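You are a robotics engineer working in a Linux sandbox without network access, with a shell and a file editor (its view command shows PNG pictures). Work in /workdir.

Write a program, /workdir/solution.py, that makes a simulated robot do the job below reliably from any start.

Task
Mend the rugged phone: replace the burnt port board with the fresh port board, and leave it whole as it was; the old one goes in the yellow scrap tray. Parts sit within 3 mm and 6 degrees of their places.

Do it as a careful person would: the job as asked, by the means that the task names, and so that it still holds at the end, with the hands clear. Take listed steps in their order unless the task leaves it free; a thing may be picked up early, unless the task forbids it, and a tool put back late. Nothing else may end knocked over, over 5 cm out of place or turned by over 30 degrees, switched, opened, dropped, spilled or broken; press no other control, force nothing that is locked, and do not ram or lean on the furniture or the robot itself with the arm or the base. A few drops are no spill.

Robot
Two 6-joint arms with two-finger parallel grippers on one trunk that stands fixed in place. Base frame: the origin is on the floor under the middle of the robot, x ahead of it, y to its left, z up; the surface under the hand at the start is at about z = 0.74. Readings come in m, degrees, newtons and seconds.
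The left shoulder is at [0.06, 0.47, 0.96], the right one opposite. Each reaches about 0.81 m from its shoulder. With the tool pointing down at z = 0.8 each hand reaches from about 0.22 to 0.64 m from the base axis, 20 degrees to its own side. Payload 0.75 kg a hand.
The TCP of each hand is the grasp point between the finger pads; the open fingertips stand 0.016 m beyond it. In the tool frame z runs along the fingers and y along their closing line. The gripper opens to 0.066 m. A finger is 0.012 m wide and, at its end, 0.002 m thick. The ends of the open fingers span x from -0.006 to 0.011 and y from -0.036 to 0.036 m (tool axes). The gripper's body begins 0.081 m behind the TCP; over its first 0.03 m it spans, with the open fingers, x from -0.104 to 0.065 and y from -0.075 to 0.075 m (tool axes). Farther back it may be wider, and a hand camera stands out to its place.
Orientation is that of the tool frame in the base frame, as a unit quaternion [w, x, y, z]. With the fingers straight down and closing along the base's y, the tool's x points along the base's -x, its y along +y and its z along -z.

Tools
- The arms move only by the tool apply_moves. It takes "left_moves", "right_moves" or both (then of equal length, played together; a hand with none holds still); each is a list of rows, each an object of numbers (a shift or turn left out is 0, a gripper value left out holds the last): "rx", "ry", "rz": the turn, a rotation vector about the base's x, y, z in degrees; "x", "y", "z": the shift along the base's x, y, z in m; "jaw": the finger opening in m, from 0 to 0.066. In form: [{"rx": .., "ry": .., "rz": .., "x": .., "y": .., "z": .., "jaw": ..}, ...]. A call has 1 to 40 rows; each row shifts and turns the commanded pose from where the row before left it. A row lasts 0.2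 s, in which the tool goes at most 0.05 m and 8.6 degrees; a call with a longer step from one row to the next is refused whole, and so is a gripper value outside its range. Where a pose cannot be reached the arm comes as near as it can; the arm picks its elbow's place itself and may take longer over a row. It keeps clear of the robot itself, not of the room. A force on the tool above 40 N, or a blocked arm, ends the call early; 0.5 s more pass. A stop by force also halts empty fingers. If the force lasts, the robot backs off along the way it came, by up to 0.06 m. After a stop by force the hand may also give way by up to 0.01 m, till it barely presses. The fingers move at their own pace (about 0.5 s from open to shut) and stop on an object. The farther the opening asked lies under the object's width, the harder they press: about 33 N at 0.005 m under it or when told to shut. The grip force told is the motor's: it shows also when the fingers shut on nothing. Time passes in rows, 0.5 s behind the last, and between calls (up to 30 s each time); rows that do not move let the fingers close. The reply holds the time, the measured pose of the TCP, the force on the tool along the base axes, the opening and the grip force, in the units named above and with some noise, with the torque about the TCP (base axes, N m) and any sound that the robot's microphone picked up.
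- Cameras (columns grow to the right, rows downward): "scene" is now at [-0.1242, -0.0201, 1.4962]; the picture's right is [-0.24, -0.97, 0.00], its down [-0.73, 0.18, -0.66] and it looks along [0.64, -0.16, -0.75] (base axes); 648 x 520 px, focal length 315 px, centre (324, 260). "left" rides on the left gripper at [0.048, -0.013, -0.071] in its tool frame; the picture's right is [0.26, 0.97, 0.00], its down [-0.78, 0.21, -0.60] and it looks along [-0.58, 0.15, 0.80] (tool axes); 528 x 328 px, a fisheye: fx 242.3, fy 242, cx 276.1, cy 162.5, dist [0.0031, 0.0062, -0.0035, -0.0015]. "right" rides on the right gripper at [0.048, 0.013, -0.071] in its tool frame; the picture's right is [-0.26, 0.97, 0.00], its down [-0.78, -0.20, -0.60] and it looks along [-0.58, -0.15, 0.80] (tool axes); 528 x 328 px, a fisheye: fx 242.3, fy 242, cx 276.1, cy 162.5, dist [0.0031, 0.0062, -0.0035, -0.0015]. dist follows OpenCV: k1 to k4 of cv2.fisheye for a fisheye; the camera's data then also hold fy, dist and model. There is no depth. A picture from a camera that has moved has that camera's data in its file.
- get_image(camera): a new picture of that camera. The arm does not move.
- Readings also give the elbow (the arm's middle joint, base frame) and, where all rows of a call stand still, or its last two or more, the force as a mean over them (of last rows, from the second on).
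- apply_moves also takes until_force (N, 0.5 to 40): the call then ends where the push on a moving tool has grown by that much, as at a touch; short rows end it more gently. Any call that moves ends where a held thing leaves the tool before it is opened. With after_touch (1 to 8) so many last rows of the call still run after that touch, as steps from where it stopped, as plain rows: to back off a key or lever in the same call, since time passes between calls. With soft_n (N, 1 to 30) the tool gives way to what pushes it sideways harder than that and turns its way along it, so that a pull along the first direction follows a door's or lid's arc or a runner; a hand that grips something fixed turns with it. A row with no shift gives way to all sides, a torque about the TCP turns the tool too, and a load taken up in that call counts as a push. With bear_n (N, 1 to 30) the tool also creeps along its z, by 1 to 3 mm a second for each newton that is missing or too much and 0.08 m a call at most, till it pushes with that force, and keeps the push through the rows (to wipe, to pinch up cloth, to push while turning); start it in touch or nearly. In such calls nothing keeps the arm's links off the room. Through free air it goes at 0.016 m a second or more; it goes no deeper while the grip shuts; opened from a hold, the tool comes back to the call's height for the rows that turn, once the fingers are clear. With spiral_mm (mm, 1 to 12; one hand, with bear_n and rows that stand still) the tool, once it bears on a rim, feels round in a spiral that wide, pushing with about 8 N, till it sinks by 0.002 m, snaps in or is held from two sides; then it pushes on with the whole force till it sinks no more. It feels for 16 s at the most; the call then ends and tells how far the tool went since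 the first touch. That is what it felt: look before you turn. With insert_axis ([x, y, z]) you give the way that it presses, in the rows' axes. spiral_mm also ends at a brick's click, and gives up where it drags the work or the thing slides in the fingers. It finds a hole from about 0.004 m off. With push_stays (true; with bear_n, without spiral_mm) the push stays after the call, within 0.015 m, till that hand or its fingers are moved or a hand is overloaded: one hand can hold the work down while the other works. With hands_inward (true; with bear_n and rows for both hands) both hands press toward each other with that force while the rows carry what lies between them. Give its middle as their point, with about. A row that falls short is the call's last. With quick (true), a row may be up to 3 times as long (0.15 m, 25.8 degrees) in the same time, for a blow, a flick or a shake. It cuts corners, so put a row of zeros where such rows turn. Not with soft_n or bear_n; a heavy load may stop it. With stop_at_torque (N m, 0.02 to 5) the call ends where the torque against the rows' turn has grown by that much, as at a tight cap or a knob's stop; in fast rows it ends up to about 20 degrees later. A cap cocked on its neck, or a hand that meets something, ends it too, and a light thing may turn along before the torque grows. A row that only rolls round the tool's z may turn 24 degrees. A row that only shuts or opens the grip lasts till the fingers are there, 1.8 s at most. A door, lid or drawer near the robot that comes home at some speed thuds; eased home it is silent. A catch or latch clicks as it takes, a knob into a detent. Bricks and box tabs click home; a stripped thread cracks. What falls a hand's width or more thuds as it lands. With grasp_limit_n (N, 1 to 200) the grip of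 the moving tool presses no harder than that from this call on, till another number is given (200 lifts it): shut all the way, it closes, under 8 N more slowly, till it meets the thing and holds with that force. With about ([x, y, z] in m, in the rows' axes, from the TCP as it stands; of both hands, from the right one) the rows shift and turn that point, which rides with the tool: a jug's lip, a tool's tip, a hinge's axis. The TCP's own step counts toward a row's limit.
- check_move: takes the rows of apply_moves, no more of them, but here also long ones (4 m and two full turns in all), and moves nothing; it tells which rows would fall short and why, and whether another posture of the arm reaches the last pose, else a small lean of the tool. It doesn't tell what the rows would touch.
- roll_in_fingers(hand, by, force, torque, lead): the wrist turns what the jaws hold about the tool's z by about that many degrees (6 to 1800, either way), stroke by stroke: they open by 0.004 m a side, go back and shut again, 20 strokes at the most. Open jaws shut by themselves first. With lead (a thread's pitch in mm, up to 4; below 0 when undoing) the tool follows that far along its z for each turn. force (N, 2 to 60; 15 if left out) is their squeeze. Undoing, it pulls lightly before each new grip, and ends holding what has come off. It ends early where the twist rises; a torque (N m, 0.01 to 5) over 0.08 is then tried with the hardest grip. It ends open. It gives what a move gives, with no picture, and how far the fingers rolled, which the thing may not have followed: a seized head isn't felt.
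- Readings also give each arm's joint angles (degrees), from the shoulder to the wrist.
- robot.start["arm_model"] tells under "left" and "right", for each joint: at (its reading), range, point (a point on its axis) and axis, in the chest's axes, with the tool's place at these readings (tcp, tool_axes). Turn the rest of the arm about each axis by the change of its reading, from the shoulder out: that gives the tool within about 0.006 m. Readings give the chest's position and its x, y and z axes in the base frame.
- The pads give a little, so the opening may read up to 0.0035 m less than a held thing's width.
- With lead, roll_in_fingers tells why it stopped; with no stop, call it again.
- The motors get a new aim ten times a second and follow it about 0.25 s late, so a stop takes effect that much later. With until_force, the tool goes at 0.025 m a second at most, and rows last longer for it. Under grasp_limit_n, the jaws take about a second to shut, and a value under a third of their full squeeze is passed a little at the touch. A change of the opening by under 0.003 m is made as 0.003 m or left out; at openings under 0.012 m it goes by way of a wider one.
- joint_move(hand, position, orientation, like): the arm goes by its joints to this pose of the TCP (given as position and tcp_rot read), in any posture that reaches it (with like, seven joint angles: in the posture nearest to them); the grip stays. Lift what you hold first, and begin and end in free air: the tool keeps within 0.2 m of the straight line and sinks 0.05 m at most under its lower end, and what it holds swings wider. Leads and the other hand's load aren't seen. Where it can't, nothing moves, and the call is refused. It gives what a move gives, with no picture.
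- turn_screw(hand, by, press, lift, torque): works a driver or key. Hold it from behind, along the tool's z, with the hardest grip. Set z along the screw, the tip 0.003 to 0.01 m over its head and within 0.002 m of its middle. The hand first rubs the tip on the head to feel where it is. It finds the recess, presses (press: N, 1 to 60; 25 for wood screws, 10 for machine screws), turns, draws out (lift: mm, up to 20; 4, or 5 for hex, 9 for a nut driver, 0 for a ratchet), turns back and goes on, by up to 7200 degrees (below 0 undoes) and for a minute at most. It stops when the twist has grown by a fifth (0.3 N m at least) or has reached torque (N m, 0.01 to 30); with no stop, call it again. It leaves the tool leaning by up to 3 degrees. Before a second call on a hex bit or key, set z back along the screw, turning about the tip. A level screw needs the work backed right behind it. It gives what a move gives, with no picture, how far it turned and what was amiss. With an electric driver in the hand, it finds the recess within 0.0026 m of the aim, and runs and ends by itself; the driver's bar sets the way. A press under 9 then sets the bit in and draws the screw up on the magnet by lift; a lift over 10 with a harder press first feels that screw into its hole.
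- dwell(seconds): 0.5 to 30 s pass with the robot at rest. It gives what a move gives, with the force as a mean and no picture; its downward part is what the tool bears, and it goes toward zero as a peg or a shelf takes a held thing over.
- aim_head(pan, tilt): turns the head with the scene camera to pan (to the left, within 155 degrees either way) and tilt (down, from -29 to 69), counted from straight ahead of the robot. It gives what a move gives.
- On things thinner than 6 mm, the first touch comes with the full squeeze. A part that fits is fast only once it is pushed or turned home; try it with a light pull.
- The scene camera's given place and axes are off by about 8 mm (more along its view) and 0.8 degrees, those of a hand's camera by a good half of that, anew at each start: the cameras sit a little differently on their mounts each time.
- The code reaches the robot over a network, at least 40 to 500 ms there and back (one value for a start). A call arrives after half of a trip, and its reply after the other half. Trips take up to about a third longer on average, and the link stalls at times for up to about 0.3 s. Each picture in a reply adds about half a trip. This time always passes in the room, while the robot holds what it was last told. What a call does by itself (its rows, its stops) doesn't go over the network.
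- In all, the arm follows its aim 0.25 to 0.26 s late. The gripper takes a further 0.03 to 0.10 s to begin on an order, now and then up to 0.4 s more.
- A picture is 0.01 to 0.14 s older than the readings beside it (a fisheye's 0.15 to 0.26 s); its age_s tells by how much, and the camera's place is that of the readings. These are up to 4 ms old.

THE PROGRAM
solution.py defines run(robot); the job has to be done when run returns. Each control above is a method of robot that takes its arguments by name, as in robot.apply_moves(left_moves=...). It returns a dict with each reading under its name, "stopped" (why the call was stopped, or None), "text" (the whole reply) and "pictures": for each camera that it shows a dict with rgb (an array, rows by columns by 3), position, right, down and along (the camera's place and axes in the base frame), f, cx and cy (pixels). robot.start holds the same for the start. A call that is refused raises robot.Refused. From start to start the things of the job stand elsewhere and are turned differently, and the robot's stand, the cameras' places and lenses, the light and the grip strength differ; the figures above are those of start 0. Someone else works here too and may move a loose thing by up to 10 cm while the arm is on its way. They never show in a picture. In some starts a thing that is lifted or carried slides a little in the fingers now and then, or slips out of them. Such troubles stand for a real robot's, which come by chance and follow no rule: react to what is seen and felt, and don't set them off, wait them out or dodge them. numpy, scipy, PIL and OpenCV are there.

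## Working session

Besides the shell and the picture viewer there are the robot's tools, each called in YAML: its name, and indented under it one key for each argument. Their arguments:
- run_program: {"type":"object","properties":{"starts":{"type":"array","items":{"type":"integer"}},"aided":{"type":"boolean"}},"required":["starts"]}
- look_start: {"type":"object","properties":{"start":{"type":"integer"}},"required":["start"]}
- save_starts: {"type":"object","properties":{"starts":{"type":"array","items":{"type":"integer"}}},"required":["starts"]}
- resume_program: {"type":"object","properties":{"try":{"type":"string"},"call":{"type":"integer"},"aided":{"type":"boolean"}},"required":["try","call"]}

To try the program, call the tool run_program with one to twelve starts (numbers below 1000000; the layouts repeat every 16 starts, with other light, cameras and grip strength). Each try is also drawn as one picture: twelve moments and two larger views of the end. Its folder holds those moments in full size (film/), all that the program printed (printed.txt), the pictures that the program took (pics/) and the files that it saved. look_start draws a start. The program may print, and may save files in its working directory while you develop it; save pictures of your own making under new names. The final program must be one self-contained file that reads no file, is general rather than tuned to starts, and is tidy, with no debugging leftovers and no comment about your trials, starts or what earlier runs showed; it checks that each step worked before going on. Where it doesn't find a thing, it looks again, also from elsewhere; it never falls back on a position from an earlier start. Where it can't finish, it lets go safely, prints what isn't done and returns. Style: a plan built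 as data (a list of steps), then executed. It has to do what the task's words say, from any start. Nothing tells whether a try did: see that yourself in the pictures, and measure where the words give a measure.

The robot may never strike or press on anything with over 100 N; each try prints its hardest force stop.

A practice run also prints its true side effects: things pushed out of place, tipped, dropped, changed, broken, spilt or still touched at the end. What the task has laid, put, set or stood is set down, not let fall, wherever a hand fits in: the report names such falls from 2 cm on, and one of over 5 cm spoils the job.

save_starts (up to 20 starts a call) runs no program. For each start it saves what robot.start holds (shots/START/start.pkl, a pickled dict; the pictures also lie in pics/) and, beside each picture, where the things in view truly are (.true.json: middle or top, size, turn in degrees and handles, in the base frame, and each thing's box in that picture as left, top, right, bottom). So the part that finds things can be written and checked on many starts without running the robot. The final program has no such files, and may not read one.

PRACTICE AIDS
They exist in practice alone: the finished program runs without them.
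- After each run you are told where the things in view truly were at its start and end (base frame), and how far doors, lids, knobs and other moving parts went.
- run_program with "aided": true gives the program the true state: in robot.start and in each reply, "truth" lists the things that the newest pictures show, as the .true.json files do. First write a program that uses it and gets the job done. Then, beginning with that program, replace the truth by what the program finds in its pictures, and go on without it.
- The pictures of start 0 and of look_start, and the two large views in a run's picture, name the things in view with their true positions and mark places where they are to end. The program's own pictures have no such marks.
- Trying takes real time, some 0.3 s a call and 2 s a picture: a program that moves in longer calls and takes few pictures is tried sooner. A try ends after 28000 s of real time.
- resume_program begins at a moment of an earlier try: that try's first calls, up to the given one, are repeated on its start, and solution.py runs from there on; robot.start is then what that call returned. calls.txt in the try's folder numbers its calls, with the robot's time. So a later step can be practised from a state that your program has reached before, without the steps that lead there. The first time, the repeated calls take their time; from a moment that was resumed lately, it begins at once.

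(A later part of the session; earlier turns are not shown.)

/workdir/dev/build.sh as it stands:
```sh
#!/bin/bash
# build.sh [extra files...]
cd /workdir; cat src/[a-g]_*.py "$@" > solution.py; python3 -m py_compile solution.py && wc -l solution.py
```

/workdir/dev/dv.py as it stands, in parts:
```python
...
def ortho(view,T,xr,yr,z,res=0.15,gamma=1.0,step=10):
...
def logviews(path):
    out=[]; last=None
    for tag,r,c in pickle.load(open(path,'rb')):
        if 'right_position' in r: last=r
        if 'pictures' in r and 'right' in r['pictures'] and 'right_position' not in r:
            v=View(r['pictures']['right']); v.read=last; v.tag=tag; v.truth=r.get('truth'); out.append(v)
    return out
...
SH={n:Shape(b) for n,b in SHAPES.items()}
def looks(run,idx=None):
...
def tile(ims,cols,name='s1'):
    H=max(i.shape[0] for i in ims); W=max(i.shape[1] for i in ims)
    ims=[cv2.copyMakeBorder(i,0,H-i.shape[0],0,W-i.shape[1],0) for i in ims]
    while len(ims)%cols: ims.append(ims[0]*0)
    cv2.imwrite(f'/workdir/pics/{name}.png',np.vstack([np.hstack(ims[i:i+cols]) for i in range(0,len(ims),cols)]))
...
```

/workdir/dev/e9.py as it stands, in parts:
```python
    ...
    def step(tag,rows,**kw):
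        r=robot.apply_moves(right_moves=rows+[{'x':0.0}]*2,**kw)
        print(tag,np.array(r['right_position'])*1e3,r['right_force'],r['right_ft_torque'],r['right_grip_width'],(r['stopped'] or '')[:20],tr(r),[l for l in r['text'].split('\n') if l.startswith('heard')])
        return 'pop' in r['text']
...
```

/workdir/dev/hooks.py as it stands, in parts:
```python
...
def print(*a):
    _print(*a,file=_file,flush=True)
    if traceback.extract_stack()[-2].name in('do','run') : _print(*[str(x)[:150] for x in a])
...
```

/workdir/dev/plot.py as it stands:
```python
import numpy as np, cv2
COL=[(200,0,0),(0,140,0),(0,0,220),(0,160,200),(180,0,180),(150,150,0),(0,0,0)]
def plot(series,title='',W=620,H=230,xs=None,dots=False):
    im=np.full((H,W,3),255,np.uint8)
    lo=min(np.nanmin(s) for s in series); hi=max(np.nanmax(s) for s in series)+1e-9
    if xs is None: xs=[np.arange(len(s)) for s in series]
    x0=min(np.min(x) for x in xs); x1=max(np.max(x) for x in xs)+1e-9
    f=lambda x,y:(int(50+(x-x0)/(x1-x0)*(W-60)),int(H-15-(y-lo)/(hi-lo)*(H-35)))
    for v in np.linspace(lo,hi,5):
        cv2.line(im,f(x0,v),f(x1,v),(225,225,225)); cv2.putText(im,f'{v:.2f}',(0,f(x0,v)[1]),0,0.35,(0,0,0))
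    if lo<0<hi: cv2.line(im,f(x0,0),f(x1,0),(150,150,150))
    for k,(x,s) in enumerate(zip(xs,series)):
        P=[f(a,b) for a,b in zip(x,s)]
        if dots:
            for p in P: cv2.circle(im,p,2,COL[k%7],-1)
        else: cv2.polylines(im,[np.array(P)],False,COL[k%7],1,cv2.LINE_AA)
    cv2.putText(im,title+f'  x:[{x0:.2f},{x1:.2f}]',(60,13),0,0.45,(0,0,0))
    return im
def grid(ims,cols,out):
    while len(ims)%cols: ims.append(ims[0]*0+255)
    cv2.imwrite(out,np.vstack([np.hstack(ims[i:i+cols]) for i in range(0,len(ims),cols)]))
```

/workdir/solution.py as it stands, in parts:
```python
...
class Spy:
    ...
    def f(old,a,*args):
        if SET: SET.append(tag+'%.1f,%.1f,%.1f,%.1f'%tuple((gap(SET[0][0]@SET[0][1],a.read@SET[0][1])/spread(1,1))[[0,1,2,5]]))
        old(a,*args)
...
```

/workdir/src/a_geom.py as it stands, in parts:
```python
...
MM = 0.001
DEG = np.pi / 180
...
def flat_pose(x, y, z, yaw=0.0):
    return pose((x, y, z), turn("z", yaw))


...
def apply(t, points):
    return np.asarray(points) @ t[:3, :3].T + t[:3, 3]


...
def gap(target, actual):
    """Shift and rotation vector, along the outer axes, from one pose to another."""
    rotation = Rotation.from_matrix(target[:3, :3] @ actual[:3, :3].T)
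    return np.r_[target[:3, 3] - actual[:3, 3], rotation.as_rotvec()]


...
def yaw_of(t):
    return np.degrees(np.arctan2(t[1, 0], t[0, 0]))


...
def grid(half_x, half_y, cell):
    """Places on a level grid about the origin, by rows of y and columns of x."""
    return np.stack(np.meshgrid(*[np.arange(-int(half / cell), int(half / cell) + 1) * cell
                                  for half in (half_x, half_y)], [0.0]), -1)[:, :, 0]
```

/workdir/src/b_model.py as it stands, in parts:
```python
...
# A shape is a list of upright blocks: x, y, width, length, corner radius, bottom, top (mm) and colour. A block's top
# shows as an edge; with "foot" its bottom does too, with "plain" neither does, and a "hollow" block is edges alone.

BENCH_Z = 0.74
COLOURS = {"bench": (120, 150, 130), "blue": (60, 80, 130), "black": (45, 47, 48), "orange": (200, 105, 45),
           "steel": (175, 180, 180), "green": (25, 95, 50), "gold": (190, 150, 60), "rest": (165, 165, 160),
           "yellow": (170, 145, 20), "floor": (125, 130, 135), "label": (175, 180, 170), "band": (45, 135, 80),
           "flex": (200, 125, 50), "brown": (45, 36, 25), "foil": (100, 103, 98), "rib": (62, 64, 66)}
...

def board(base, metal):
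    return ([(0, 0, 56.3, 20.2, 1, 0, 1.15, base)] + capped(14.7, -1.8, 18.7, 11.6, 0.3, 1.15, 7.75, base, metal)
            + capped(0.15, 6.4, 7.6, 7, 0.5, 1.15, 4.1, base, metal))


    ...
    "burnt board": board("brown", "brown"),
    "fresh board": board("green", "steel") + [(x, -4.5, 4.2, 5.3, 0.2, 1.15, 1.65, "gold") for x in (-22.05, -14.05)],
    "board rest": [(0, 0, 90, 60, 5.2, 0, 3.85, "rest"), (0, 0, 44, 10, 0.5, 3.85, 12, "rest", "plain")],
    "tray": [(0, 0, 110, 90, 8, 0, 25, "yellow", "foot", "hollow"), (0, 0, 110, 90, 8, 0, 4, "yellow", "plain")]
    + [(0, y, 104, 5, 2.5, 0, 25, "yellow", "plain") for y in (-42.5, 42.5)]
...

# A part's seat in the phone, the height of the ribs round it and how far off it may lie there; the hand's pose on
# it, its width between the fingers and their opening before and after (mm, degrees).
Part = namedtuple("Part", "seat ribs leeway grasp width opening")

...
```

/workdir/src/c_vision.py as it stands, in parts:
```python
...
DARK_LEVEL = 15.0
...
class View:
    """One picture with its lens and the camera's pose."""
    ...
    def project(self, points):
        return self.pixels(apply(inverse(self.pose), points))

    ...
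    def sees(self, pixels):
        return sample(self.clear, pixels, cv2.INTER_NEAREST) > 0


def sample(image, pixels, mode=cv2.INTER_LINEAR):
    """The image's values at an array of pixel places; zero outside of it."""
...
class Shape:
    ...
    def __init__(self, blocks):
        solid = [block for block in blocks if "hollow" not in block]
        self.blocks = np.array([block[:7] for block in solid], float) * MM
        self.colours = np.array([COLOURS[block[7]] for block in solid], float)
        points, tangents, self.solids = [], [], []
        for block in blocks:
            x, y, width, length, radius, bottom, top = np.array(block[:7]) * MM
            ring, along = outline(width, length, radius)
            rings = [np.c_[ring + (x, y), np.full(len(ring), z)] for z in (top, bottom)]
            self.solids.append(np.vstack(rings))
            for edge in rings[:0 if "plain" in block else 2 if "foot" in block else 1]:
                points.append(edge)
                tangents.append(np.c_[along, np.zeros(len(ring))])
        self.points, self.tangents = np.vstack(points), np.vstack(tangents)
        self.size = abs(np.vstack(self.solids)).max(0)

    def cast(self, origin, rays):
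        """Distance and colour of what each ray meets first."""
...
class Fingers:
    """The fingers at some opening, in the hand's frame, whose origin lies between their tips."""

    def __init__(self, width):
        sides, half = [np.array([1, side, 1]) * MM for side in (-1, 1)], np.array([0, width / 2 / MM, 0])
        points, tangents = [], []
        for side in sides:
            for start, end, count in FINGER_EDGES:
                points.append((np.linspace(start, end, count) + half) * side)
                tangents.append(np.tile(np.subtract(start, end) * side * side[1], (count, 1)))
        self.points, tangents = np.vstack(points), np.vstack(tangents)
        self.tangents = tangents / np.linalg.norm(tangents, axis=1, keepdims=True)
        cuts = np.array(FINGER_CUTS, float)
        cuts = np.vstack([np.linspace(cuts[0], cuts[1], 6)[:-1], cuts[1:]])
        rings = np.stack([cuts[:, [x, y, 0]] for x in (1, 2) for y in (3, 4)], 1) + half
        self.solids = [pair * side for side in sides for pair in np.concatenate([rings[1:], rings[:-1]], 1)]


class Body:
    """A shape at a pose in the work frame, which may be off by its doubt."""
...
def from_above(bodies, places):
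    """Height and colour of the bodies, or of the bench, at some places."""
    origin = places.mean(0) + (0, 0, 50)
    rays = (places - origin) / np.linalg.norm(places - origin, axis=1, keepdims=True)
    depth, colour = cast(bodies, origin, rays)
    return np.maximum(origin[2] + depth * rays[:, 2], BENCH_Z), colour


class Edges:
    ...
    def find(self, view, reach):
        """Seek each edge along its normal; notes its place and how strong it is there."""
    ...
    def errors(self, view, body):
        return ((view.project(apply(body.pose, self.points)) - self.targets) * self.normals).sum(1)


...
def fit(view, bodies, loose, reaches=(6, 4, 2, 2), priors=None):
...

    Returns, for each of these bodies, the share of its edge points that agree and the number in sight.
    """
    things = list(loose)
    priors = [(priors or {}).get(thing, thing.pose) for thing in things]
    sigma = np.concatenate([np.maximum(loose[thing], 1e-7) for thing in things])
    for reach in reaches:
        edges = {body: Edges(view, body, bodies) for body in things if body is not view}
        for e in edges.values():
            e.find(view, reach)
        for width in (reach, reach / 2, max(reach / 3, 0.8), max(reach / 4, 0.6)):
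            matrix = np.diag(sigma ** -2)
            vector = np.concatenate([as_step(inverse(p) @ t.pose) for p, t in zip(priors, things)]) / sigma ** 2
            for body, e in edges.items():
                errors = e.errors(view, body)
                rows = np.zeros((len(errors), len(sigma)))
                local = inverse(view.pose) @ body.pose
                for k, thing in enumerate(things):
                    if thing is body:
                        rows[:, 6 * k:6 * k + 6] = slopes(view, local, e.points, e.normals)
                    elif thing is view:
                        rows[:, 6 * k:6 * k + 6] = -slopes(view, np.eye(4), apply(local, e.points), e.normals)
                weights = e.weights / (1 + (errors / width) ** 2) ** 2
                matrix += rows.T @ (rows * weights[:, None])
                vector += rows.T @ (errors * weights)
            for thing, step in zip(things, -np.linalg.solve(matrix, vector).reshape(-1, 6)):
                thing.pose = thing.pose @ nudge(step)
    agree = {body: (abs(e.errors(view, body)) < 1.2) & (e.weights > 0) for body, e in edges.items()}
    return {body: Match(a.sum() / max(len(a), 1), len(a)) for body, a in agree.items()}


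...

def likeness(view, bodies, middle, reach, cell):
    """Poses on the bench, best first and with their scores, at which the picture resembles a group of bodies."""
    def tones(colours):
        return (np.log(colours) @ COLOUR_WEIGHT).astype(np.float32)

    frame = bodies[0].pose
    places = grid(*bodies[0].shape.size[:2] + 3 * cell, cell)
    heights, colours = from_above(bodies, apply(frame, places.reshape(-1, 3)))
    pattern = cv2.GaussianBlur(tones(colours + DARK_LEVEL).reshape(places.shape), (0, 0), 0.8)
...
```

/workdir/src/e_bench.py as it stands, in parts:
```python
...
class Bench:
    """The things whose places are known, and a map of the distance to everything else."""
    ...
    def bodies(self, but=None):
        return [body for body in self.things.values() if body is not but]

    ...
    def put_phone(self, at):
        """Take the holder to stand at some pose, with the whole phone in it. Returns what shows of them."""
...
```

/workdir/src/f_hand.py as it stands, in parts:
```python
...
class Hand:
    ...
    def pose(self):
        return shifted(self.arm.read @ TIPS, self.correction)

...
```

View /workdir/pics/s1.png

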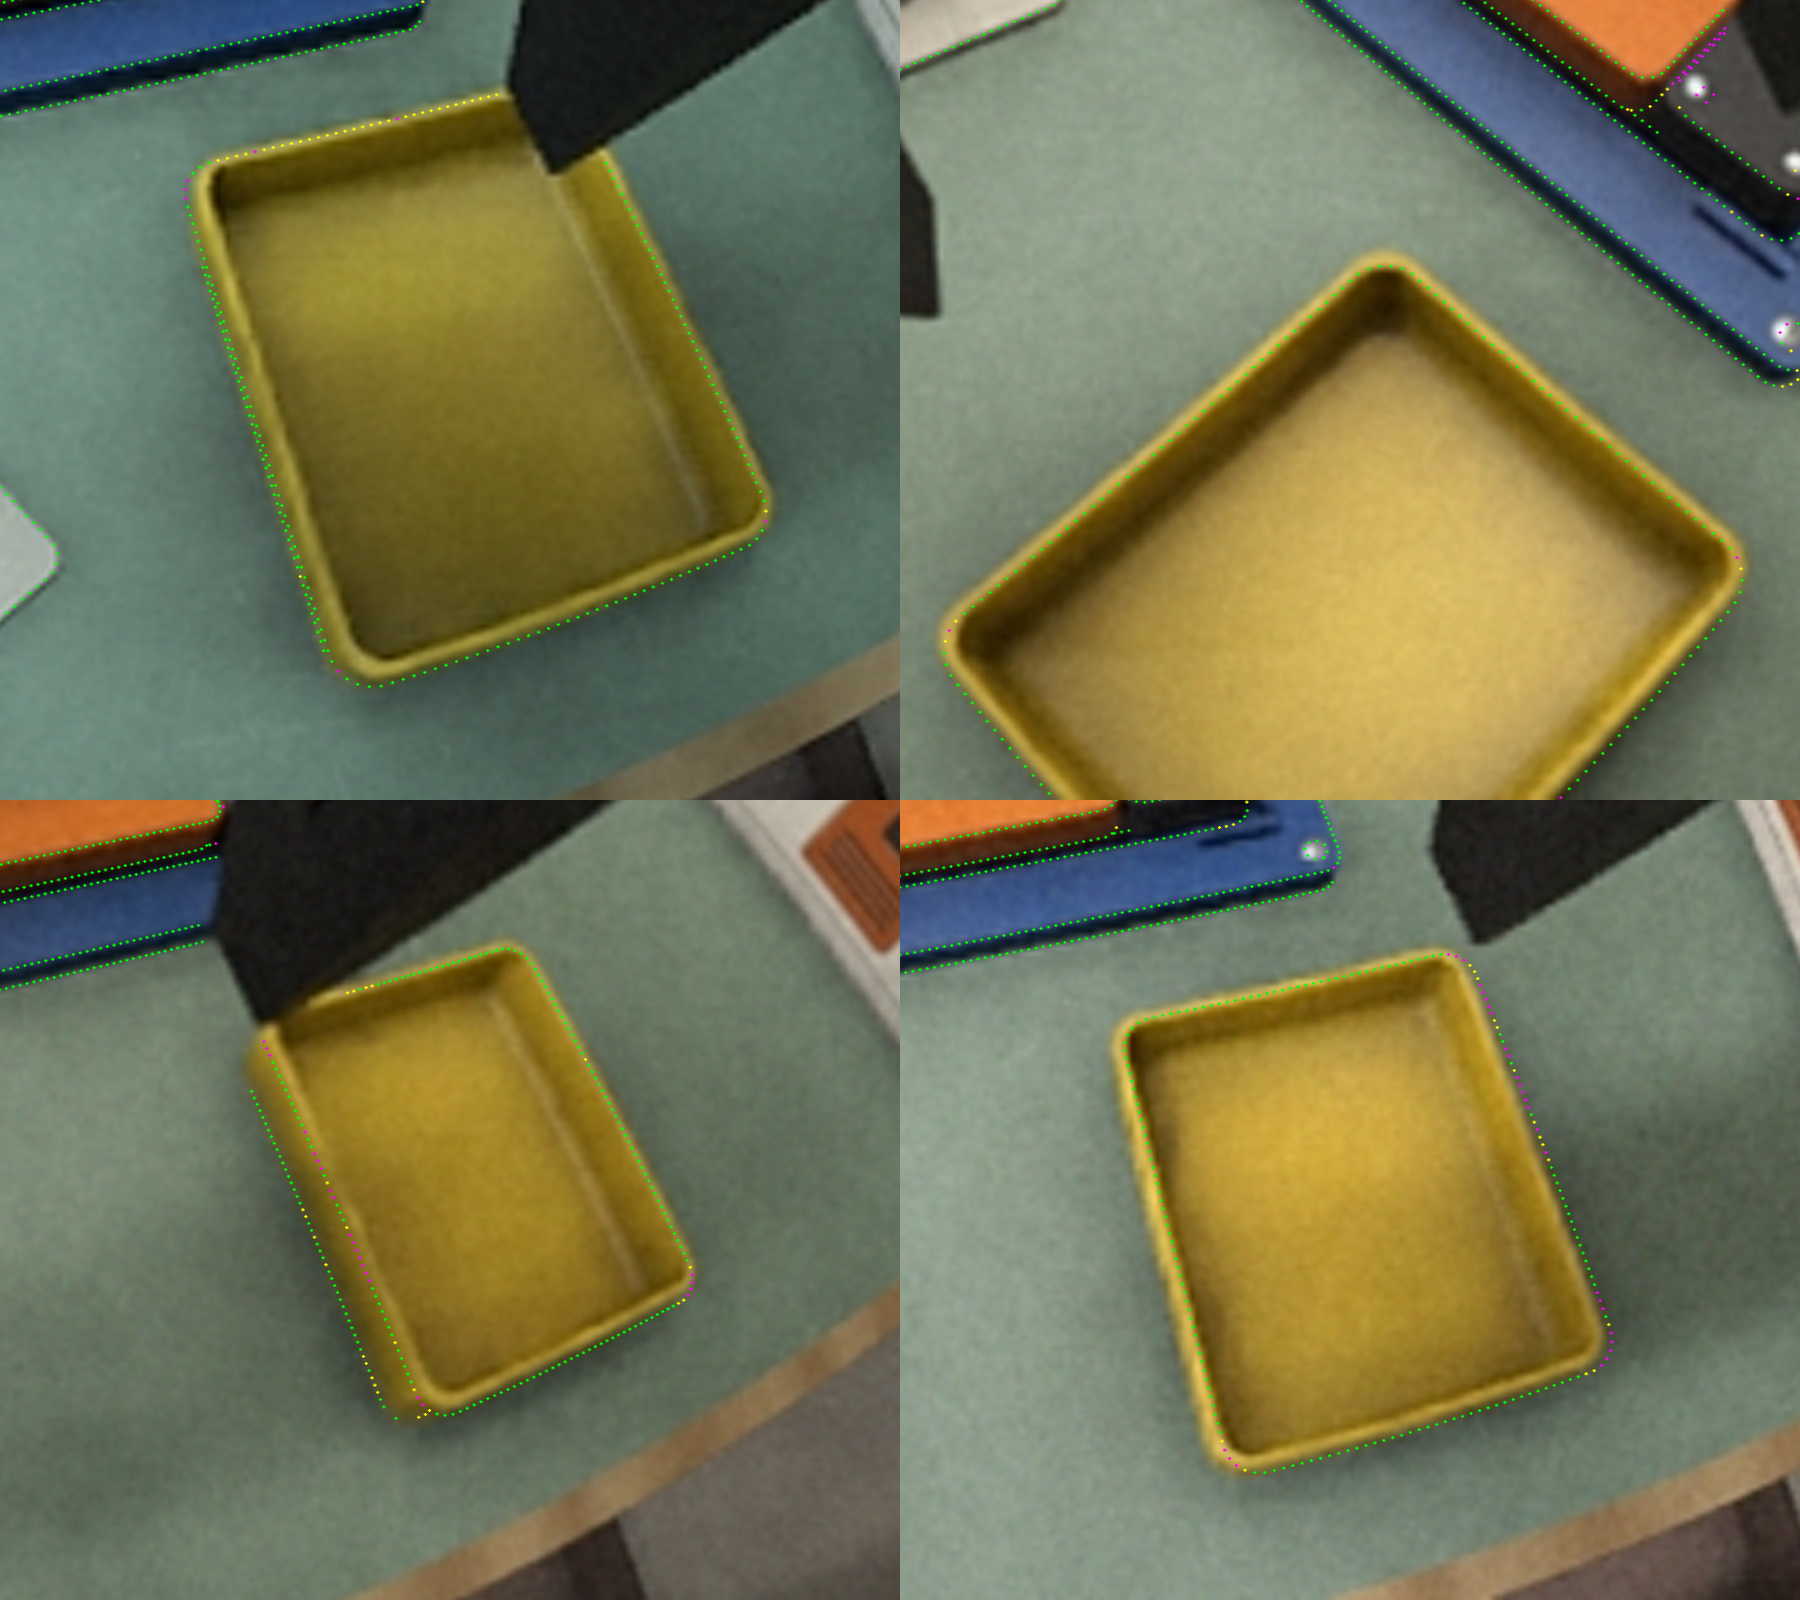

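```bash
cd /workdir; python3 - <<'E'
s=open('src/b_model.py').read()
a=s.index('    "tray": ['); b=s.index('}\n\n# A part')
s=s[:a]+'''    "tray": [(0, 0, 108, 89, 7, 23, 25, "yellow", "hollow", "soft"), (0, 0, 103, 83, 6, 0, 0.1, "yellow", "hollow"),
             (0, 0, 103, 83, 6, 0, 4, "yellow", "plain")] + walls(103, 83, 3, 0, 23) + walls(108, 89, 5, 23, 25),
'''+s[b:]
s=s.replace('''def board(base, metal):''','''def walls(width, length, thickness, bottom, top):
    across, along, rest = width - thickness, length - thickness, (thickness / 2, bottom, top, "yellow", "plain")
    return [block for side in (-0.5, 0.5) for block in (
        (0, side * along, across, thickness, *rest), (side * across, 0, thickness, along, *rest))]


def board(base, metal):''')
s=s.replace('''with "plain" neither does, and a "hollow" block is edges alone.
''','''with "plain" neither does, and a "hollow" block is edges alone.
# A "soft" block marks a shape whose edges are rounded off, and so show less sharply.
''')
open('src/b_model.py','w').write(s)
s=open('src/c_vision.py').read()
s=s.replace('''        self.size = abs(np.vstack(self.solids)).max(0)
''','''        self.size = abs(np.vstack(self.solids)).max(0)
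        self.blur = 2 if any("soft" in block for block in blocks) else 1
''')
s=s.replace('''        for e in edges.values():
            e.find(view, reach)
''','''        for body, e in edges.items():
            e.find(view, max(reach, 2 * body.shape.blur))
''')
s=s.replace("weights = e.weights / (1 + (errors / width) ** 2) ** 2\n","weights = e.weights / (body.shape.blur ** 2 + (errors / width) ** 2) ** 2\n")
s=s.replace("(abs(e.errors(view, body)) < 1.2) & (e.weights > 0)","(abs(e.errors(view, body)) < 1.2 * body.shape.blur) & (e.weights > 0)")
s=s.replace('''    """The fingers at some opening, in the hand's frame, whose origin lies between their tips."""
''','''    """The fingers at some opening, in the hand's frame, whose origin lies between their tips."""

    blur = 1
''')
a=s.index('def likeness(')
s=s[:a]+'''def hue_and_light(colours):
    """The logarithms of colours, split into their mean and what is left."""
    tones = np.log(colours + 1e-3)
    return tones - tones.mean(-1, keepdims=True), tones.mean(-1)


def resemblance(colours, colour):
    """How much colours look like a given one, from 0 to 1, allowing for shade and for sheen."""
    (hues, lights), (hue, light) = hue_and_light(colours), hue_and_light(np.add(colour, DARK_LEVEL))
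    strength = np.linalg.norm(hue)
    nearest = np.clip(hues @ hue / strength ** 2, 0.5, 1.4)[..., None] * hue
    misfit = ((hues - nearest) ** 2).sum(-1) / (0.07 + 0.16 * strength) ** 2 + ((lights - light) / 0.55) ** 2
    return np.exp(-misfit / 2).astype(np.float32)


def likeness(view, bodies, middle, reach, cell):
    """Poses on the bench, best first and with their scores, at which the picture's colours suit a group of bodies."""
    frame, area = bodies[0].pose, grid(reach, reach, cell)
    places = grid(*bodies[0].shape.size[:2] + 4 * cell, cell)
    heights, colours = from_above(bodies, apply(frame, places.reshape(-1, 3)))
    inside = heights > BENCH_Z
    pixels = view.project(area + (*middle, BENCH_Z + heights[inside].mean() - frame[2, 3]))
    plan, seen = sample(view.colour, pixels), view.sees(pixels)
    for _ in range(2):
        bare = seen & (resemblance(plan, COLOURS["bench"]) > 0.3)
        if not bare.any():
            return []
        plan = plan * np.add(COLOURS["bench"], DARK_LEVEL) / np.median(plan[bare], axis=0)
    kinds, counts = np.unique(colours[inside], axis=0, return_counts=True)
    maps, pattern, main = [], [], np.argsort(-counts)[:3]
    for colour, weight in zip(kinds[main], counts[main] ** 0.5 / (counts[main] ** 0.5).sum()):
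        own = (colours == colour).all(1).reshape(places.shape[:2])
        maps.append(resemblance(plan, colour) * seen)
        pattern.append(weight * np.where(own, 1 / own.sum(), -1 / (~own).sum()))
    maps, pattern, found = np.dstack(maps), np.dstack(pattern).astype(np.float32), []
    for yaw in range(-180, 180, 6):
        turned = cv2.warpAffine(maps, cv2.getRotationMatrix2D((len(maps) // 2,) * 2, yaw, 1), maps.shape[:2])
        scores = cv2.matchTemplate(turned, pattern, cv2.TM_CCORR)
        for _ in range(3):
            _, score, _, (column, row) = cv2.minMaxLoc(scores)
            cv2.circle(scores, (column, row), min(pattern.shape[:2]) // 2, 0, -1)
            place = area[row + pattern.shape[0] // 2, column + pattern.shape[1] // 2]
            found.append((score, flat_pose(*middle, BENCH_Z, yaw) @ pose(place)))
    best = []
    for score, at in sorted(found, key=lambda entry: -entry[0]):
        steps = [gap(at, other) for _, other in best]
        if len(best) < 6 and all(np.linalg.norm(step[:2]) > 15 * MM or abs(step[5]) > 45 * DEG for step in steps):
            best.append((score, at))
    return best
'''
open('src/c_vision.py','w').write(s)
E
cat > /tmp/v.py <<'E'
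exec(open('/workdir/dev/dv.py').read())
import json
for s in range(0,16,2):
    d=pickle.load(open(f'/workdir/shots/{s}/start.pkl','rb')); v=View(d['pictures']['scene']); b=Bench()
    G=b.put_phone(flat_pose(0,0,BENCH_Z))
    t=time.time(); c=likeness(v,G,(0.5,-0.1),0.45,3*MM); 
    print(s,round(time.time()-t,1),[(round(a,2),(b[:2,3]*1e3).round().tolist(),round(yaw_of(b))) for a,b in c[:3]])
for r in ('028_start0','028_start3','028_start7','028_start11'):
  for v in looks(r,[0,1,3,4]):
    eye=v.pose[:3,3]; o=[]
    for n in ('tray','board rest','fresh board'):
        body=Body(SH[n],flat_pose(0,0,BENCH_Z)); cell=np.clip(body.shape.size[:2].min() / 10, 1.2 * MM, 3 * MM)
        c=likeness(v,[body],eye[:2] + v.pose[:2, 2] * (eye[2] - BENCH_Z) / 2, 0.27, cell)
        o.append(' '.join('%.2f(%d,%d,%d)'%(a,*((b[:2,3]-v.bench.middle)*1e3),yaw_of(b)) for a,b in c[:3:2 if n!='fresh board' else 1]))
    print(v.tag[9:15],' | '.join(o))
E
python3 /tmp/v.py
```

```text
0 0.8 [(0.4, [491.0, -130.0], 0), (0.32, [488.0, -127.0], -180), (0.21, [503.0, -117.0], 144)]
2 0.8 [(0.38, [530.0, -136.0], 0), (0.32, [534.0, -130.0], -168), (0.26, [619.0, -466.0], -132)]
4 0.8 [(0.38, [518.0, -130.0], 0), (0.3, [517.0, -121.0], -168), (0.23, [599.0, -440.0], -144)]
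6 0.9 [(0.32, [536.0, -130.0], 0), (0.26, [536.0, -124.0], -180), (0.21, [602.0, -423.0], 18)]
8 0.8 [(0.38, [509.0, -118.0], 0), (0.3, [511.0, -110.0], -168), (0.23, [523.0, -112.0], 42)]
10 0.8 [(0.38, [503.0, -124.0], 0), (0.3, [504.0, -118.0], -168), (0.21, [516.0, -123.0], 48)]
12 0.8 [(0.38, [488.0, -136.0], 0), (0.32, [485.0, -136.0], -180), (0.21, [500.0, -126.0], 144)]
14 0.8 [(0.44, [509.0, -145.0], 0), (0.35, [509.0, -142.0], -180), (0.23, [523.0, -141.0], 48)]
0 L0 s 0.61(-150,-69,-180) 0.59(-162,-72,89) | 0.52(-138,64,-150) 0.49(-131,-243,12) | 0.20(-138,65,29) 0.18(-75,-241,36) 0.18(-111,-263,-162)
0 L1 f 0.63(-162,-76,-89) 0.58(-150,-67,0) | 0.53(-127,-244,168) 0.49(-142,64,-150) | 0.21(-101,-265,174) 0.19(-166,-255,-36) 0.18(-91,-217,-66)
0 L3 f 0.44(-145,-64,-42) 0.42(-132,-71,-89) | 0.42(-6,-271,156) 0.38(51,-276,-96) | 0.22(-124,79,53) 0.20(-110,90,-150) 0.19(84,-301,174)
0 L4 f 0.71(-133,-77,-89) 0.54(-145,-65,-180) | 0.51(-141,65,-150) 0.32(-128,72,-59) | 0.49(-138,62,29) 0.26(-153,67,89) 0.22(-170,57,156)
3 L0 s 0.61(-149,-75,174) 0.58(-165,-73,89) | 0.39(-277,-229,96) 0.36(-122,113,162) | 0.20(-35,-253,-119) 0.18(-30,-248,-59) 0.17(-37,-274,48)
3 L1 f 0.63(-162,-74,-89) 0.59(-150,-68,-180) | 0.45(-277,-234,-84) 0.40(-279,-215,-89) | 0.25(-128,123,-12) 0.24(-151,111,-144) 0.21(-135,134,36)
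3 L3 f 0.43(-142,-60,-42) 0.42(-131,-69,89) | 0.43(3,-273,-180) 0.36(113,-250,-174) | 0.22(-126,134,24) 0.21(51,-302,174) 0.20(-111,118,0)
3 L4 f 0.71(-132,-78,-89) 0.52(-144,-66,-180) | 0.29(-376,-107,84) 0.29(-112,94,-150) | 0.17(-154,93,29) 0.16(-89,136,-144) 0.15(-136,107,-144)
7 L0 s 0.63(-149,-72,-180) 0.58(-157,-68,66) | 0.49(-137,-245,6) 0.42(-144,-242,102) | 0.19(-41,-267,-6) 0.17(-175,-255,-48) 0.16(-37,-236,-138)
7 L1 f 0.61(-164,-71,89) 0.57(-152,-62,-180) | 0.50(-131,-249,-18) 0.45(-164,99,0) | 0.19(-101,-266,162) 0.17(-106,-263,-150) 0.17(-91,-221,-66)
7 L3 f 0.47(-134,-62,89) 0.45(-151,-61,138) | 0.47(34,-280,174) 0.47(-5,-273,168) | 0.20(80,-305,174) 0.16(74,-290,168) 0.16(-62,-230,-48)
7 L4 f 0.65(-135,-72,-89) 0.50(-147,-57,-180) | 0.26(-156,74,24) 0.25(-162,89,174) | 0.19(-120,-226,-150) 0.18(-166,99,6) 0.17(-105,-229,-150)
11 L0  0.63(-149,-78,-180) 0.57(-164,-72,89) | 0.53(-163,-258,6) 0.43(-158,-194,72) | 0.21(-163,-145,-126) 0.19(-58,-191,24) 0.19(-182,-3,84)
11 L1  0.60(-162,-74,-89) 0.57(-145,-78,-168) | 0.47(-176,31,-12) 0.44(-142,-184,-12) | 0.31(-175,32,-12) 0.23(-199,21,-150) 0.20(-105,-154,-66)
11 L3  0.70(-131,-78,89) 0.53(-146,-66,0) | 0.52(-21,-211,-6) 0.52(-177,32,-12) | 0.51(-177,29,-12) 0.24(-189,42,53) 0.24(-201,34,168)
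```

```bash
cd /workdir; cat > /tmp/v.py <<'E'
exec(open('/workdir/dev/dv.py').read())
P={'028_start0':(-140.9,64.1,29.8),'028_start3':(-133,118,-17),'028_start7':(-170.9,92.3,5),'028_start11':(-178.2,32.1,-11.4)}
ims=[]
for r,p in P.items():
  for v in looks(r,[0,1,3,4]):
    T=v.bench.things['phone'].pose@flat_pose(p[0]*MM,p[1]*MM,2*MM,p[2])
    c=lambda x,y,z: sample(v.rgb,v.project(apply(T,np.array([[x,y,z]])*MM)))[0]
    print(v.tag[9:15],'green',c(-18,4,1.1),c(-7,-3,1.1),'can',c(15,-2,7.7),'rest',c(0,-22,-8),'bench',c(0,-45,-12))
    ims.append(ortho(v,T,(-55,55),(-40,40),1,res=0.3,step=100))
tile(ims,4)
E
python3 /tmp/v.py
```

```text
0 L0 s green [ 94 146 123] [ 97 140 120] can [216 236 247] rest [150 158 151] bench [107 134 122]
0 L1 f green [152 192 175] [206 233 228] can [222 241 249] rest [151 158 151] bench [109 137 124]
0 L3 f green [25 28 25] [37 53 46] can [212 230 237] rest [157 165 157] bench [113 140 128]
0 L4 f green [ 36 120  78] [ 44 116  79] can [247 255 255] rest [168 179 170] bench [116 146 130]
3 L0 s green [185 214 188] [162 188 161] can [241 254 254] rest [193 183 165] bench [134 149 127]
3 L1 f green [ 70 136  92] [ 67 128  85] can [228 232 224] rest [182 172 158] bench [130 146 125]
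3 L3 f green [37 34 28] [ 80 134  96] can [233 236 230] rest [197 189 171] bench [142 157 137]
3 L4 f green [0 0 0] [0 0 0] can [226 240 249] rest [183 175 157] bench [127 141 119]
7 L0 s green [0 0 0] [0 0 0] can [0 0 0] rest [0 0 0] bench [0 0 0]
7 L1 f green [215 239 223] [168 199 178] can [255 255 255] rest [211 198 185] bench [156 176 158]
7 L3 f green [30 28 24] [6 5 5] can [226 221 221] rest [36 31 29] bench [41 38 34]
7 L4 f green [0 0 0] [0 0 0] can [249 246 245] rest [187 178 162] bench [125 141 122]
11 L0  green [0 0 0] [0 0 0] can [235 227 217] rest [151 139 119] bench [101 109  89]
11 L1  green [115 147 117] [ 79 122  88] can [218 208 194] rest [148 134 115] bench [91 98 79]
11 L3  green [ 45 114  70] [34 95 57] can [139 129 114] rest [145 132 114] bench [ 94 101  83]
```

View /workdir/pics/s1.png

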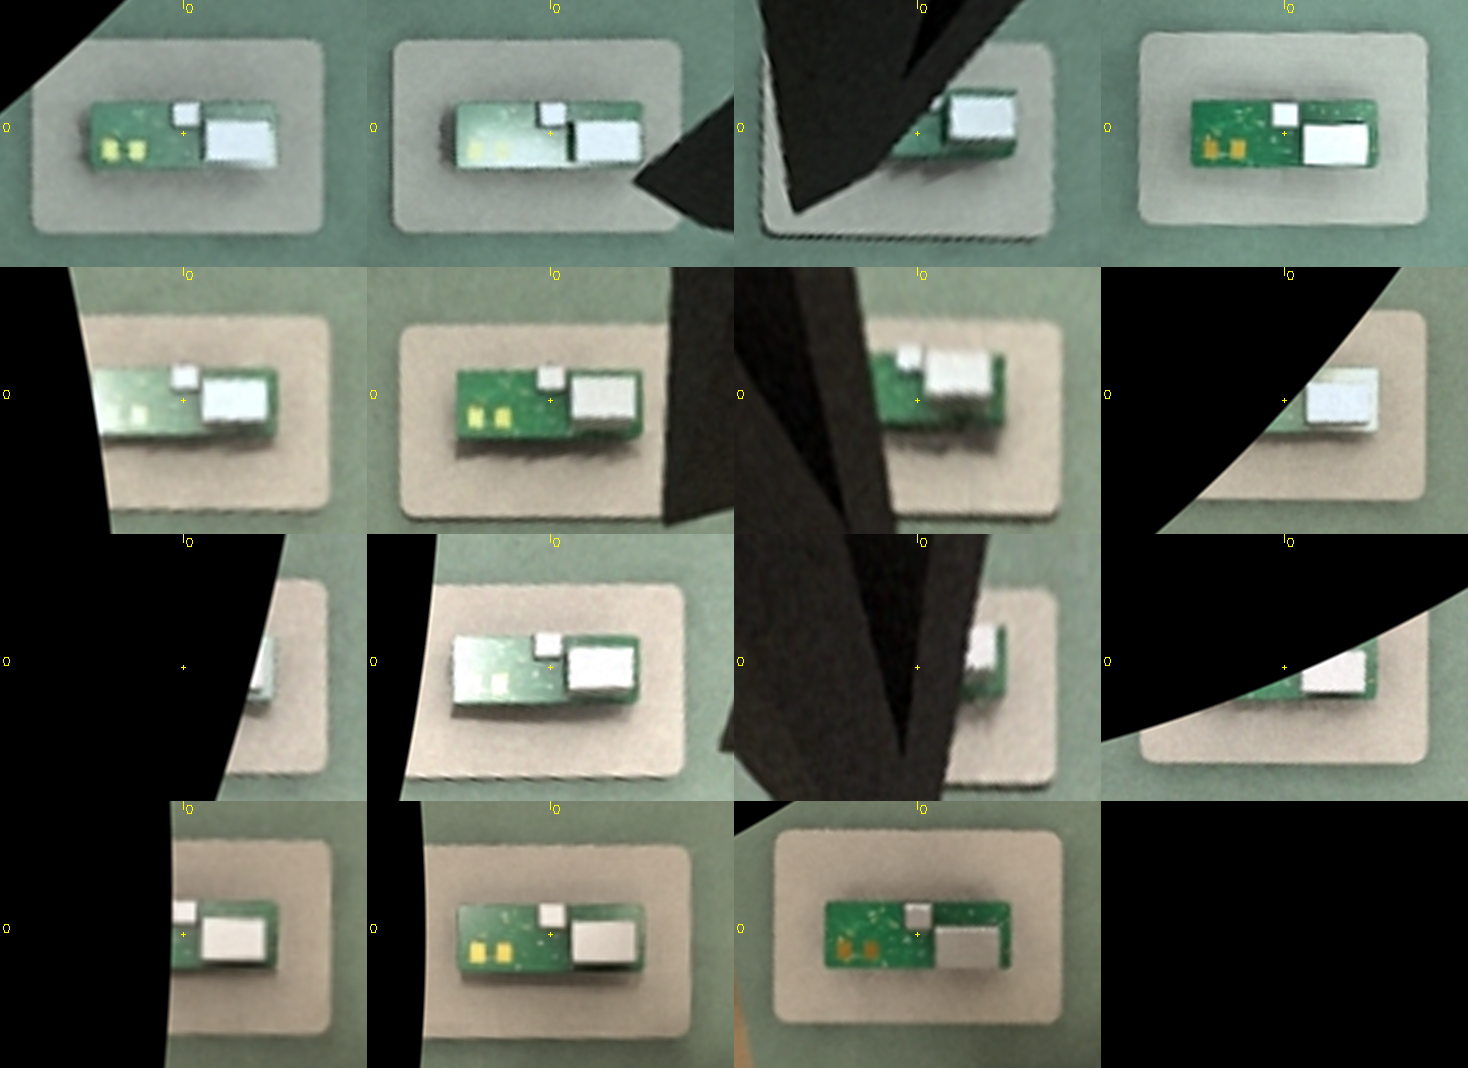

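```bash
cd /workdir && wc -l src/*.py dev/hooks.py dev/dv.py dev/build.sh && cat src/a_geom.py src/b_model.py
```

```text
  104 src/a_geom.py
   94 src/b_model.py
  369 src/c_vision.py
  193 src/d_arm.py
  130 src/e_bench.py
  135 src/f_hand.py
  309 src/g_job.py
   86 dev/hooks.py
  101 dev/dv.py
    3 dev/build.sh
 1524 total
"""Replace the burnt port board of the rugged phone with the fresh one.

The right hand does the work. Its camera fits simple models of the things to each picture; the screwed-down
holder fixes the work frame, and so tells where the fingertips truly are. The plan is at the end of this file.
"""
from collections import namedtuple

import cv2
import numpy as np
from scipy.spatial.transform import Rotation

MM = 0.001
DEG = np.pi / 180


class Trouble(Exception):
    """Something that keeps a step from being done."""


# ---------------------------------------------------------------- poses

def pose(position=(0, 0, 0), rotation=None):
    """A rigid pose as a 4 x 4 matrix."""
    out = np.eye(4)
    out[:3, 3] = position
    if rotation is not None:
        out[:3, :3] = rotation
    return out


def turn(axis, degrees):
    return Rotation.from_euler(axis, degrees, degrees=True).as_matrix()


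def flat_pose(x, y, z, yaw=0.0):
    return pose((x, y, z), turn("z", yaw))


def hand_pose(position, yaw=0.0, pitch=0.0):
    """The hand pointing down, with its camera facing along the yaw and its tips leaning ahead by the pitch."""
    return pose(position, turn("z", yaw) @ turn("y", -pitch) @ np.diag([-1.0, 1.0, -1.0]))


def inverse(t):
    return pose(-t[:3, :3].T @ t[:3, 3], t[:3, :3].T)


def apply(t, points):
    return np.asarray(points) @ t[:3, :3].T + t[:3, 3]


def nudge(step):
    """The pose of a shift and a rotation vector, six numbers in all."""
    return pose(step[:3], Rotation.from_rotvec(step[3:]).as_matrix())


def as_step(t):
    return np.r_[t[:3, 3], Rotation.from_matrix(t[:3, :3]).as_rotvec()]


def gap(target, actual):
    """Shift and rotation vector, along the outer axes, from one pose to another."""
    rotation = Rotation.from_matrix(target[:3, :3] @ actual[:3, :3].T)
    return np.r_[target[:3, 3] - actual[:3, 3], rotation.as_rotvec()]


def shifted(t, step):
    """A pose shifted along the outer axes and, with six numbers, turned about them."""
    rotation = t[:3, :3] if len(step) == 3 else nudge(step)[:3, :3] @ t[:3, :3]
    return pose(t[:3, 3] + step[:3], rotation)


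def raised(t, height):
    return shifted(t, np.array([0, 0, height]))


def yaw_of(t):
    return np.degrees(np.arctan2(t[1, 0], t[0, 0]))


def tilt_of(t):
    return np.degrees(np.arccos(np.clip(t[2, 2], -1, 1)))


def wrap(degrees):
    return (degrees + 180) % 360 - 180


def spread(shift_mm, turn_deg):
    """Six sizes for a pose's shift and turn; each argument is one number or three."""
    return np.r_[np.broadcast_to(shift_mm, 3) * MM, np.broadcast_to(turn_deg, 3) * DEG]


def lattice(x=None, y=None, z=None, rx=None, ry=None, rz=None):
    """All steps with some shifts (mm) and turns (degrees), each given as its reach and stride."""
    values = [np.arange(-int(axis[0] / axis[1]), int(axis[0] / axis[1]) + 1) * axis[1] if axis else [0]
              for axis in (x, y, z, rx, ry, rz)]
    return np.stack(np.meshgrid(*values), -1).reshape(-1, 6) * spread(1, 1)


def grid(half_x, half_y, cell):
    """Places on a level grid about the origin, by rows of y and columns of x."""
    return np.stack(np.meshgrid(*[np.arange(-int(half / cell), int(half / cell) + 1) * cell
                                  for half in (half_x, half_y)], [0.0]), -1)[:, :, 0]


# ---------------------------------------------------------------- what the things look like
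# A shape is a list of upright blocks: x, y, width, length, corner radius, bottom, top (mm) and colour. A block's top
# shows as an edge; with "foot" its bottom does too, with "plain" neither does, and a "hollow" block is edges alone.
# A "soft" block marks a shape whose edges are rounded off, and so show less sharply.

BENCH_Z = 0.74
COLOURS = {"bench": (120, 150, 130), "blue": (60, 80, 130), "black": (45, 47, 48), "orange": (200, 105, 45),
           "steel": (175, 180, 180), "green": (25, 95, 50), "gold": (190, 150, 60), "rest": (165, 165, 160),
           "yellow": (170, 145, 20), "floor": (125, 130, 135), "label": (175, 180, 170), "band": (45, 135, 80),
           "flex": (200, 125, 50), "brown": (45, 36, 25), "foil": (100, 103, 98), "rib": (62, 64, 66)}


def disc(x, y, size, bottom, top, colour):
    return (x, y, size, size, size / 2, bottom, top, colour)


def capped(x, y, width, length, radius, bottom, top, side, colour):
    return [(x, y, width, length, radius, bottom, top - 0.05, side, "plain"),
            (x, y, width, length, radius, top - 0.05, top, colour)]


def rib(x, y, width, length, height):
    return (x, y, width, length, 0, 7, 7 + height, "rib", "foot")


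def brackets(y, width, length, across, along, height):
    """Four corner brackets, 1.4 mm thick, round a pocket."""
    w, l = width / 2 + 1.4, length / 2 + 1.4
    return [block for i in (-1, 1) for j in (-1, 1) for block in (
        rib(i * (w - across / 2), y + j * (l - 0.7), across, 1.4, height),
        rib(i * (w - 0.7), y + j * (l - along / 2), 1.4, along, height))]


def walls(width, length, thickness, bottom, top):
    across, along, rest = width - thickness, length - thickness, (thickness / 2, bottom, top, "yellow", "plain")
    return [block for side in (-0.5, 0.5) for block in (
        (0, side * along, across, thickness, *rest), (side * across, 0, thickness, along, *rest))]


def board(base, metal):
    return ([(0, 0, 56.3, 20.2, 1, 0, 1.15, base)] + capped(14.7, -1.8, 18.7, 11.6, 0.3, 1.15, 7.75, base, metal)
            + capped(0.15, 6.4, 7.6, 7, 0.5, 1.15, 4.1, base, metal))


SHAPES = {
    "holder": [(0, 0, 116, 200, 6, 0, 10, "blue", "foot")]
    + [disc(x, y, 6.2, 10, 10.5, "steel") for x in (-51.1, 51.1) for y in (-93.6, 93.6)],
    "phone": [(0, 0, 75.8, 159.8, 7, 0, 7, "black", "foot"), (0, 19, 70.3, 114.4, 1, 7, 7.05, "floor"),
              (0, -61.15, 75.5, 37.6, 7, 7, 18.5, "black"), (6, -61.2, 46.25, 22.15, 5.5, 18.5, 19.6, "orange")]
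    + [disc(x, -61.2, 11.75, 19.6, 20.4, "steel") for x in (4, 19.05)]
    + [disc(x, -61.2, 7.65, 20.4, 20.45, "black") for x in (4, 19.05)]
    + [disc(x, y, 3.55, 18.5, 18.8, "steel") for x in (-31.1, 31.1) for y in (-48.3, -73.4)]
    + brackets(62.05, 57.2, 21.2, 10.4, 8.9, 2.85) + brackets(5.95, 49.05, 77.05, 15.5, 13.85, 2.6)
    + [rib(-12.1, y, 13.5, 1.75, 4.3) for y in (50.55, 73.55)]
    + [rib(x, y, 2.4, 12.4, 4.7) for x in (-33.25, 33.25) for y in (-31.6, 70.1)],
    "cover": [(0, 0, 76.2, 121.8, 5.5, 0, 12.9, "orange", "foot"),
              (0, -7.8, 23.6, 51.6, 3.3, 12.9, 21.6, "black", "foot")],
    "battery": capped(0, -11.9, 48.15, 76.3, 2.1, 0, 9.6, "foil", "label")
    + [(0, 22.15, 48.15, 8.2, 0.2, 9.6, 9.65, "band"), (-16, 37.2, 12.35, 26.6, 0.3, 9.85, 10.45, "flex")],
    "speaker": [(0, 0, 21.85, 19.85, 2.4, 0, 7.8, "black", "foot"), (0, 0, 16.25, 14.15, 3.4, 7.8, 8.1, "steel")],
    "burnt board": board("brown", "brown"),
    "fresh board": board("green", "steel") + [(x, -4.5, 4.2, 5.3, 0.2, 1.15, 1.65, "gold") for x in (-22.05, -14.05)],
    "board rest": [(0, 0, 90, 60, 5.2, 0, 3.85, "rest"), (0, 0, 44, 10, 0.5, 3.85, 12, "rest", "plain")],
    "tray": [(0, 0, 108, 89, 7, 23, 25, "yellow", "hollow", "soft"), (0, 0, 103, 83, 6, 0, 0.1, "yellow", "hollow"),
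             (0, 0, 103, 83, 6, 0, 4, "yellow", "plain")] + walls(103, 83, 3, 0, 23) + walls(108, 89, 5, 23, 25),
}

# A part's seat in the phone, the height of the ribs round it and how far off it may lie there; the hand's pose on
# it, its width between the fingers and their opening before and after (mm, degrees).
Part = namedtuple("Part", "seat ribs leeway grasp width opening")


def part(seat, ribs, leeway, tips, yaw, pitch, width, opening):
    return Part(pose(np.array(seat) * MM), ribs * MM, spread((leeway[0], leeway[1], 1.5), (4, 4, leeway[2])),
                hand_pose(np.array(tips) * MM, yaw, pitch), width * MM, opening * MM)


PARTS = {
    "cover": part((0, 19, 7), 4.7, (1.6, 1.6, 1.5), (0, -7.8, 14.8), 90, 0, 22.8, 40),
    "battery": part((0, 17.9, 7), 2.6, (1.1, 1.1, 1.5), (0, -12, 2.4), 90, 0, 47.1, 60),
    "speaker": part((-16, 62, 8.3), 3.0, (2.2, 1.2, 4.5), (0, 0, 4.4), 0, 12, 18.8, 28),
    "burnt board": part((0, 62, 7), 2.85, (1.1, 1.1, 2.0), (13.4, -1.75, 3.6), 0, 16, 10.8, 19),
    "fresh board": part((0, 62, 7), 2.85, (1.1, 1.1, 2.0), (13.4, -1.75, 3.6), 0, 16, 10.8, 19),
}

# The hand's frame lies between the fingertips. A finger is given by its edges and by cuts across it (mm).
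TIPS = pose((4.3 * MM, 0, 15 * MM))
MOUNT = nudge(np.array([42.7, 11.0, -83.0, -25.68, -33.36, 100.83]) * spread(1, 1))
FINGER_EDGES = [((-5.8, 0.06, -2.16), (-29.55, 6.63, -66), 30), ((3.5, -0.05, 0), (-3.5, -0.13, -0.05), 8),
                ((11.71, 17.73, -36), (5.04, 2.23, -1.44), 24)]
FINGER_CUTS = [(0, -5, 5, 0, 1.6), (-55, -25.5, 15.4, 5.5, 26.3), (-62, -28, 23, 6.2, 26), (-66, -30, 24.7, 6.6, 26),
               (-71, -31.5, 24, 7, 26), (-76, -32, 20, 7.5, 26), (-92, -32, 20, 8, 26)]
```

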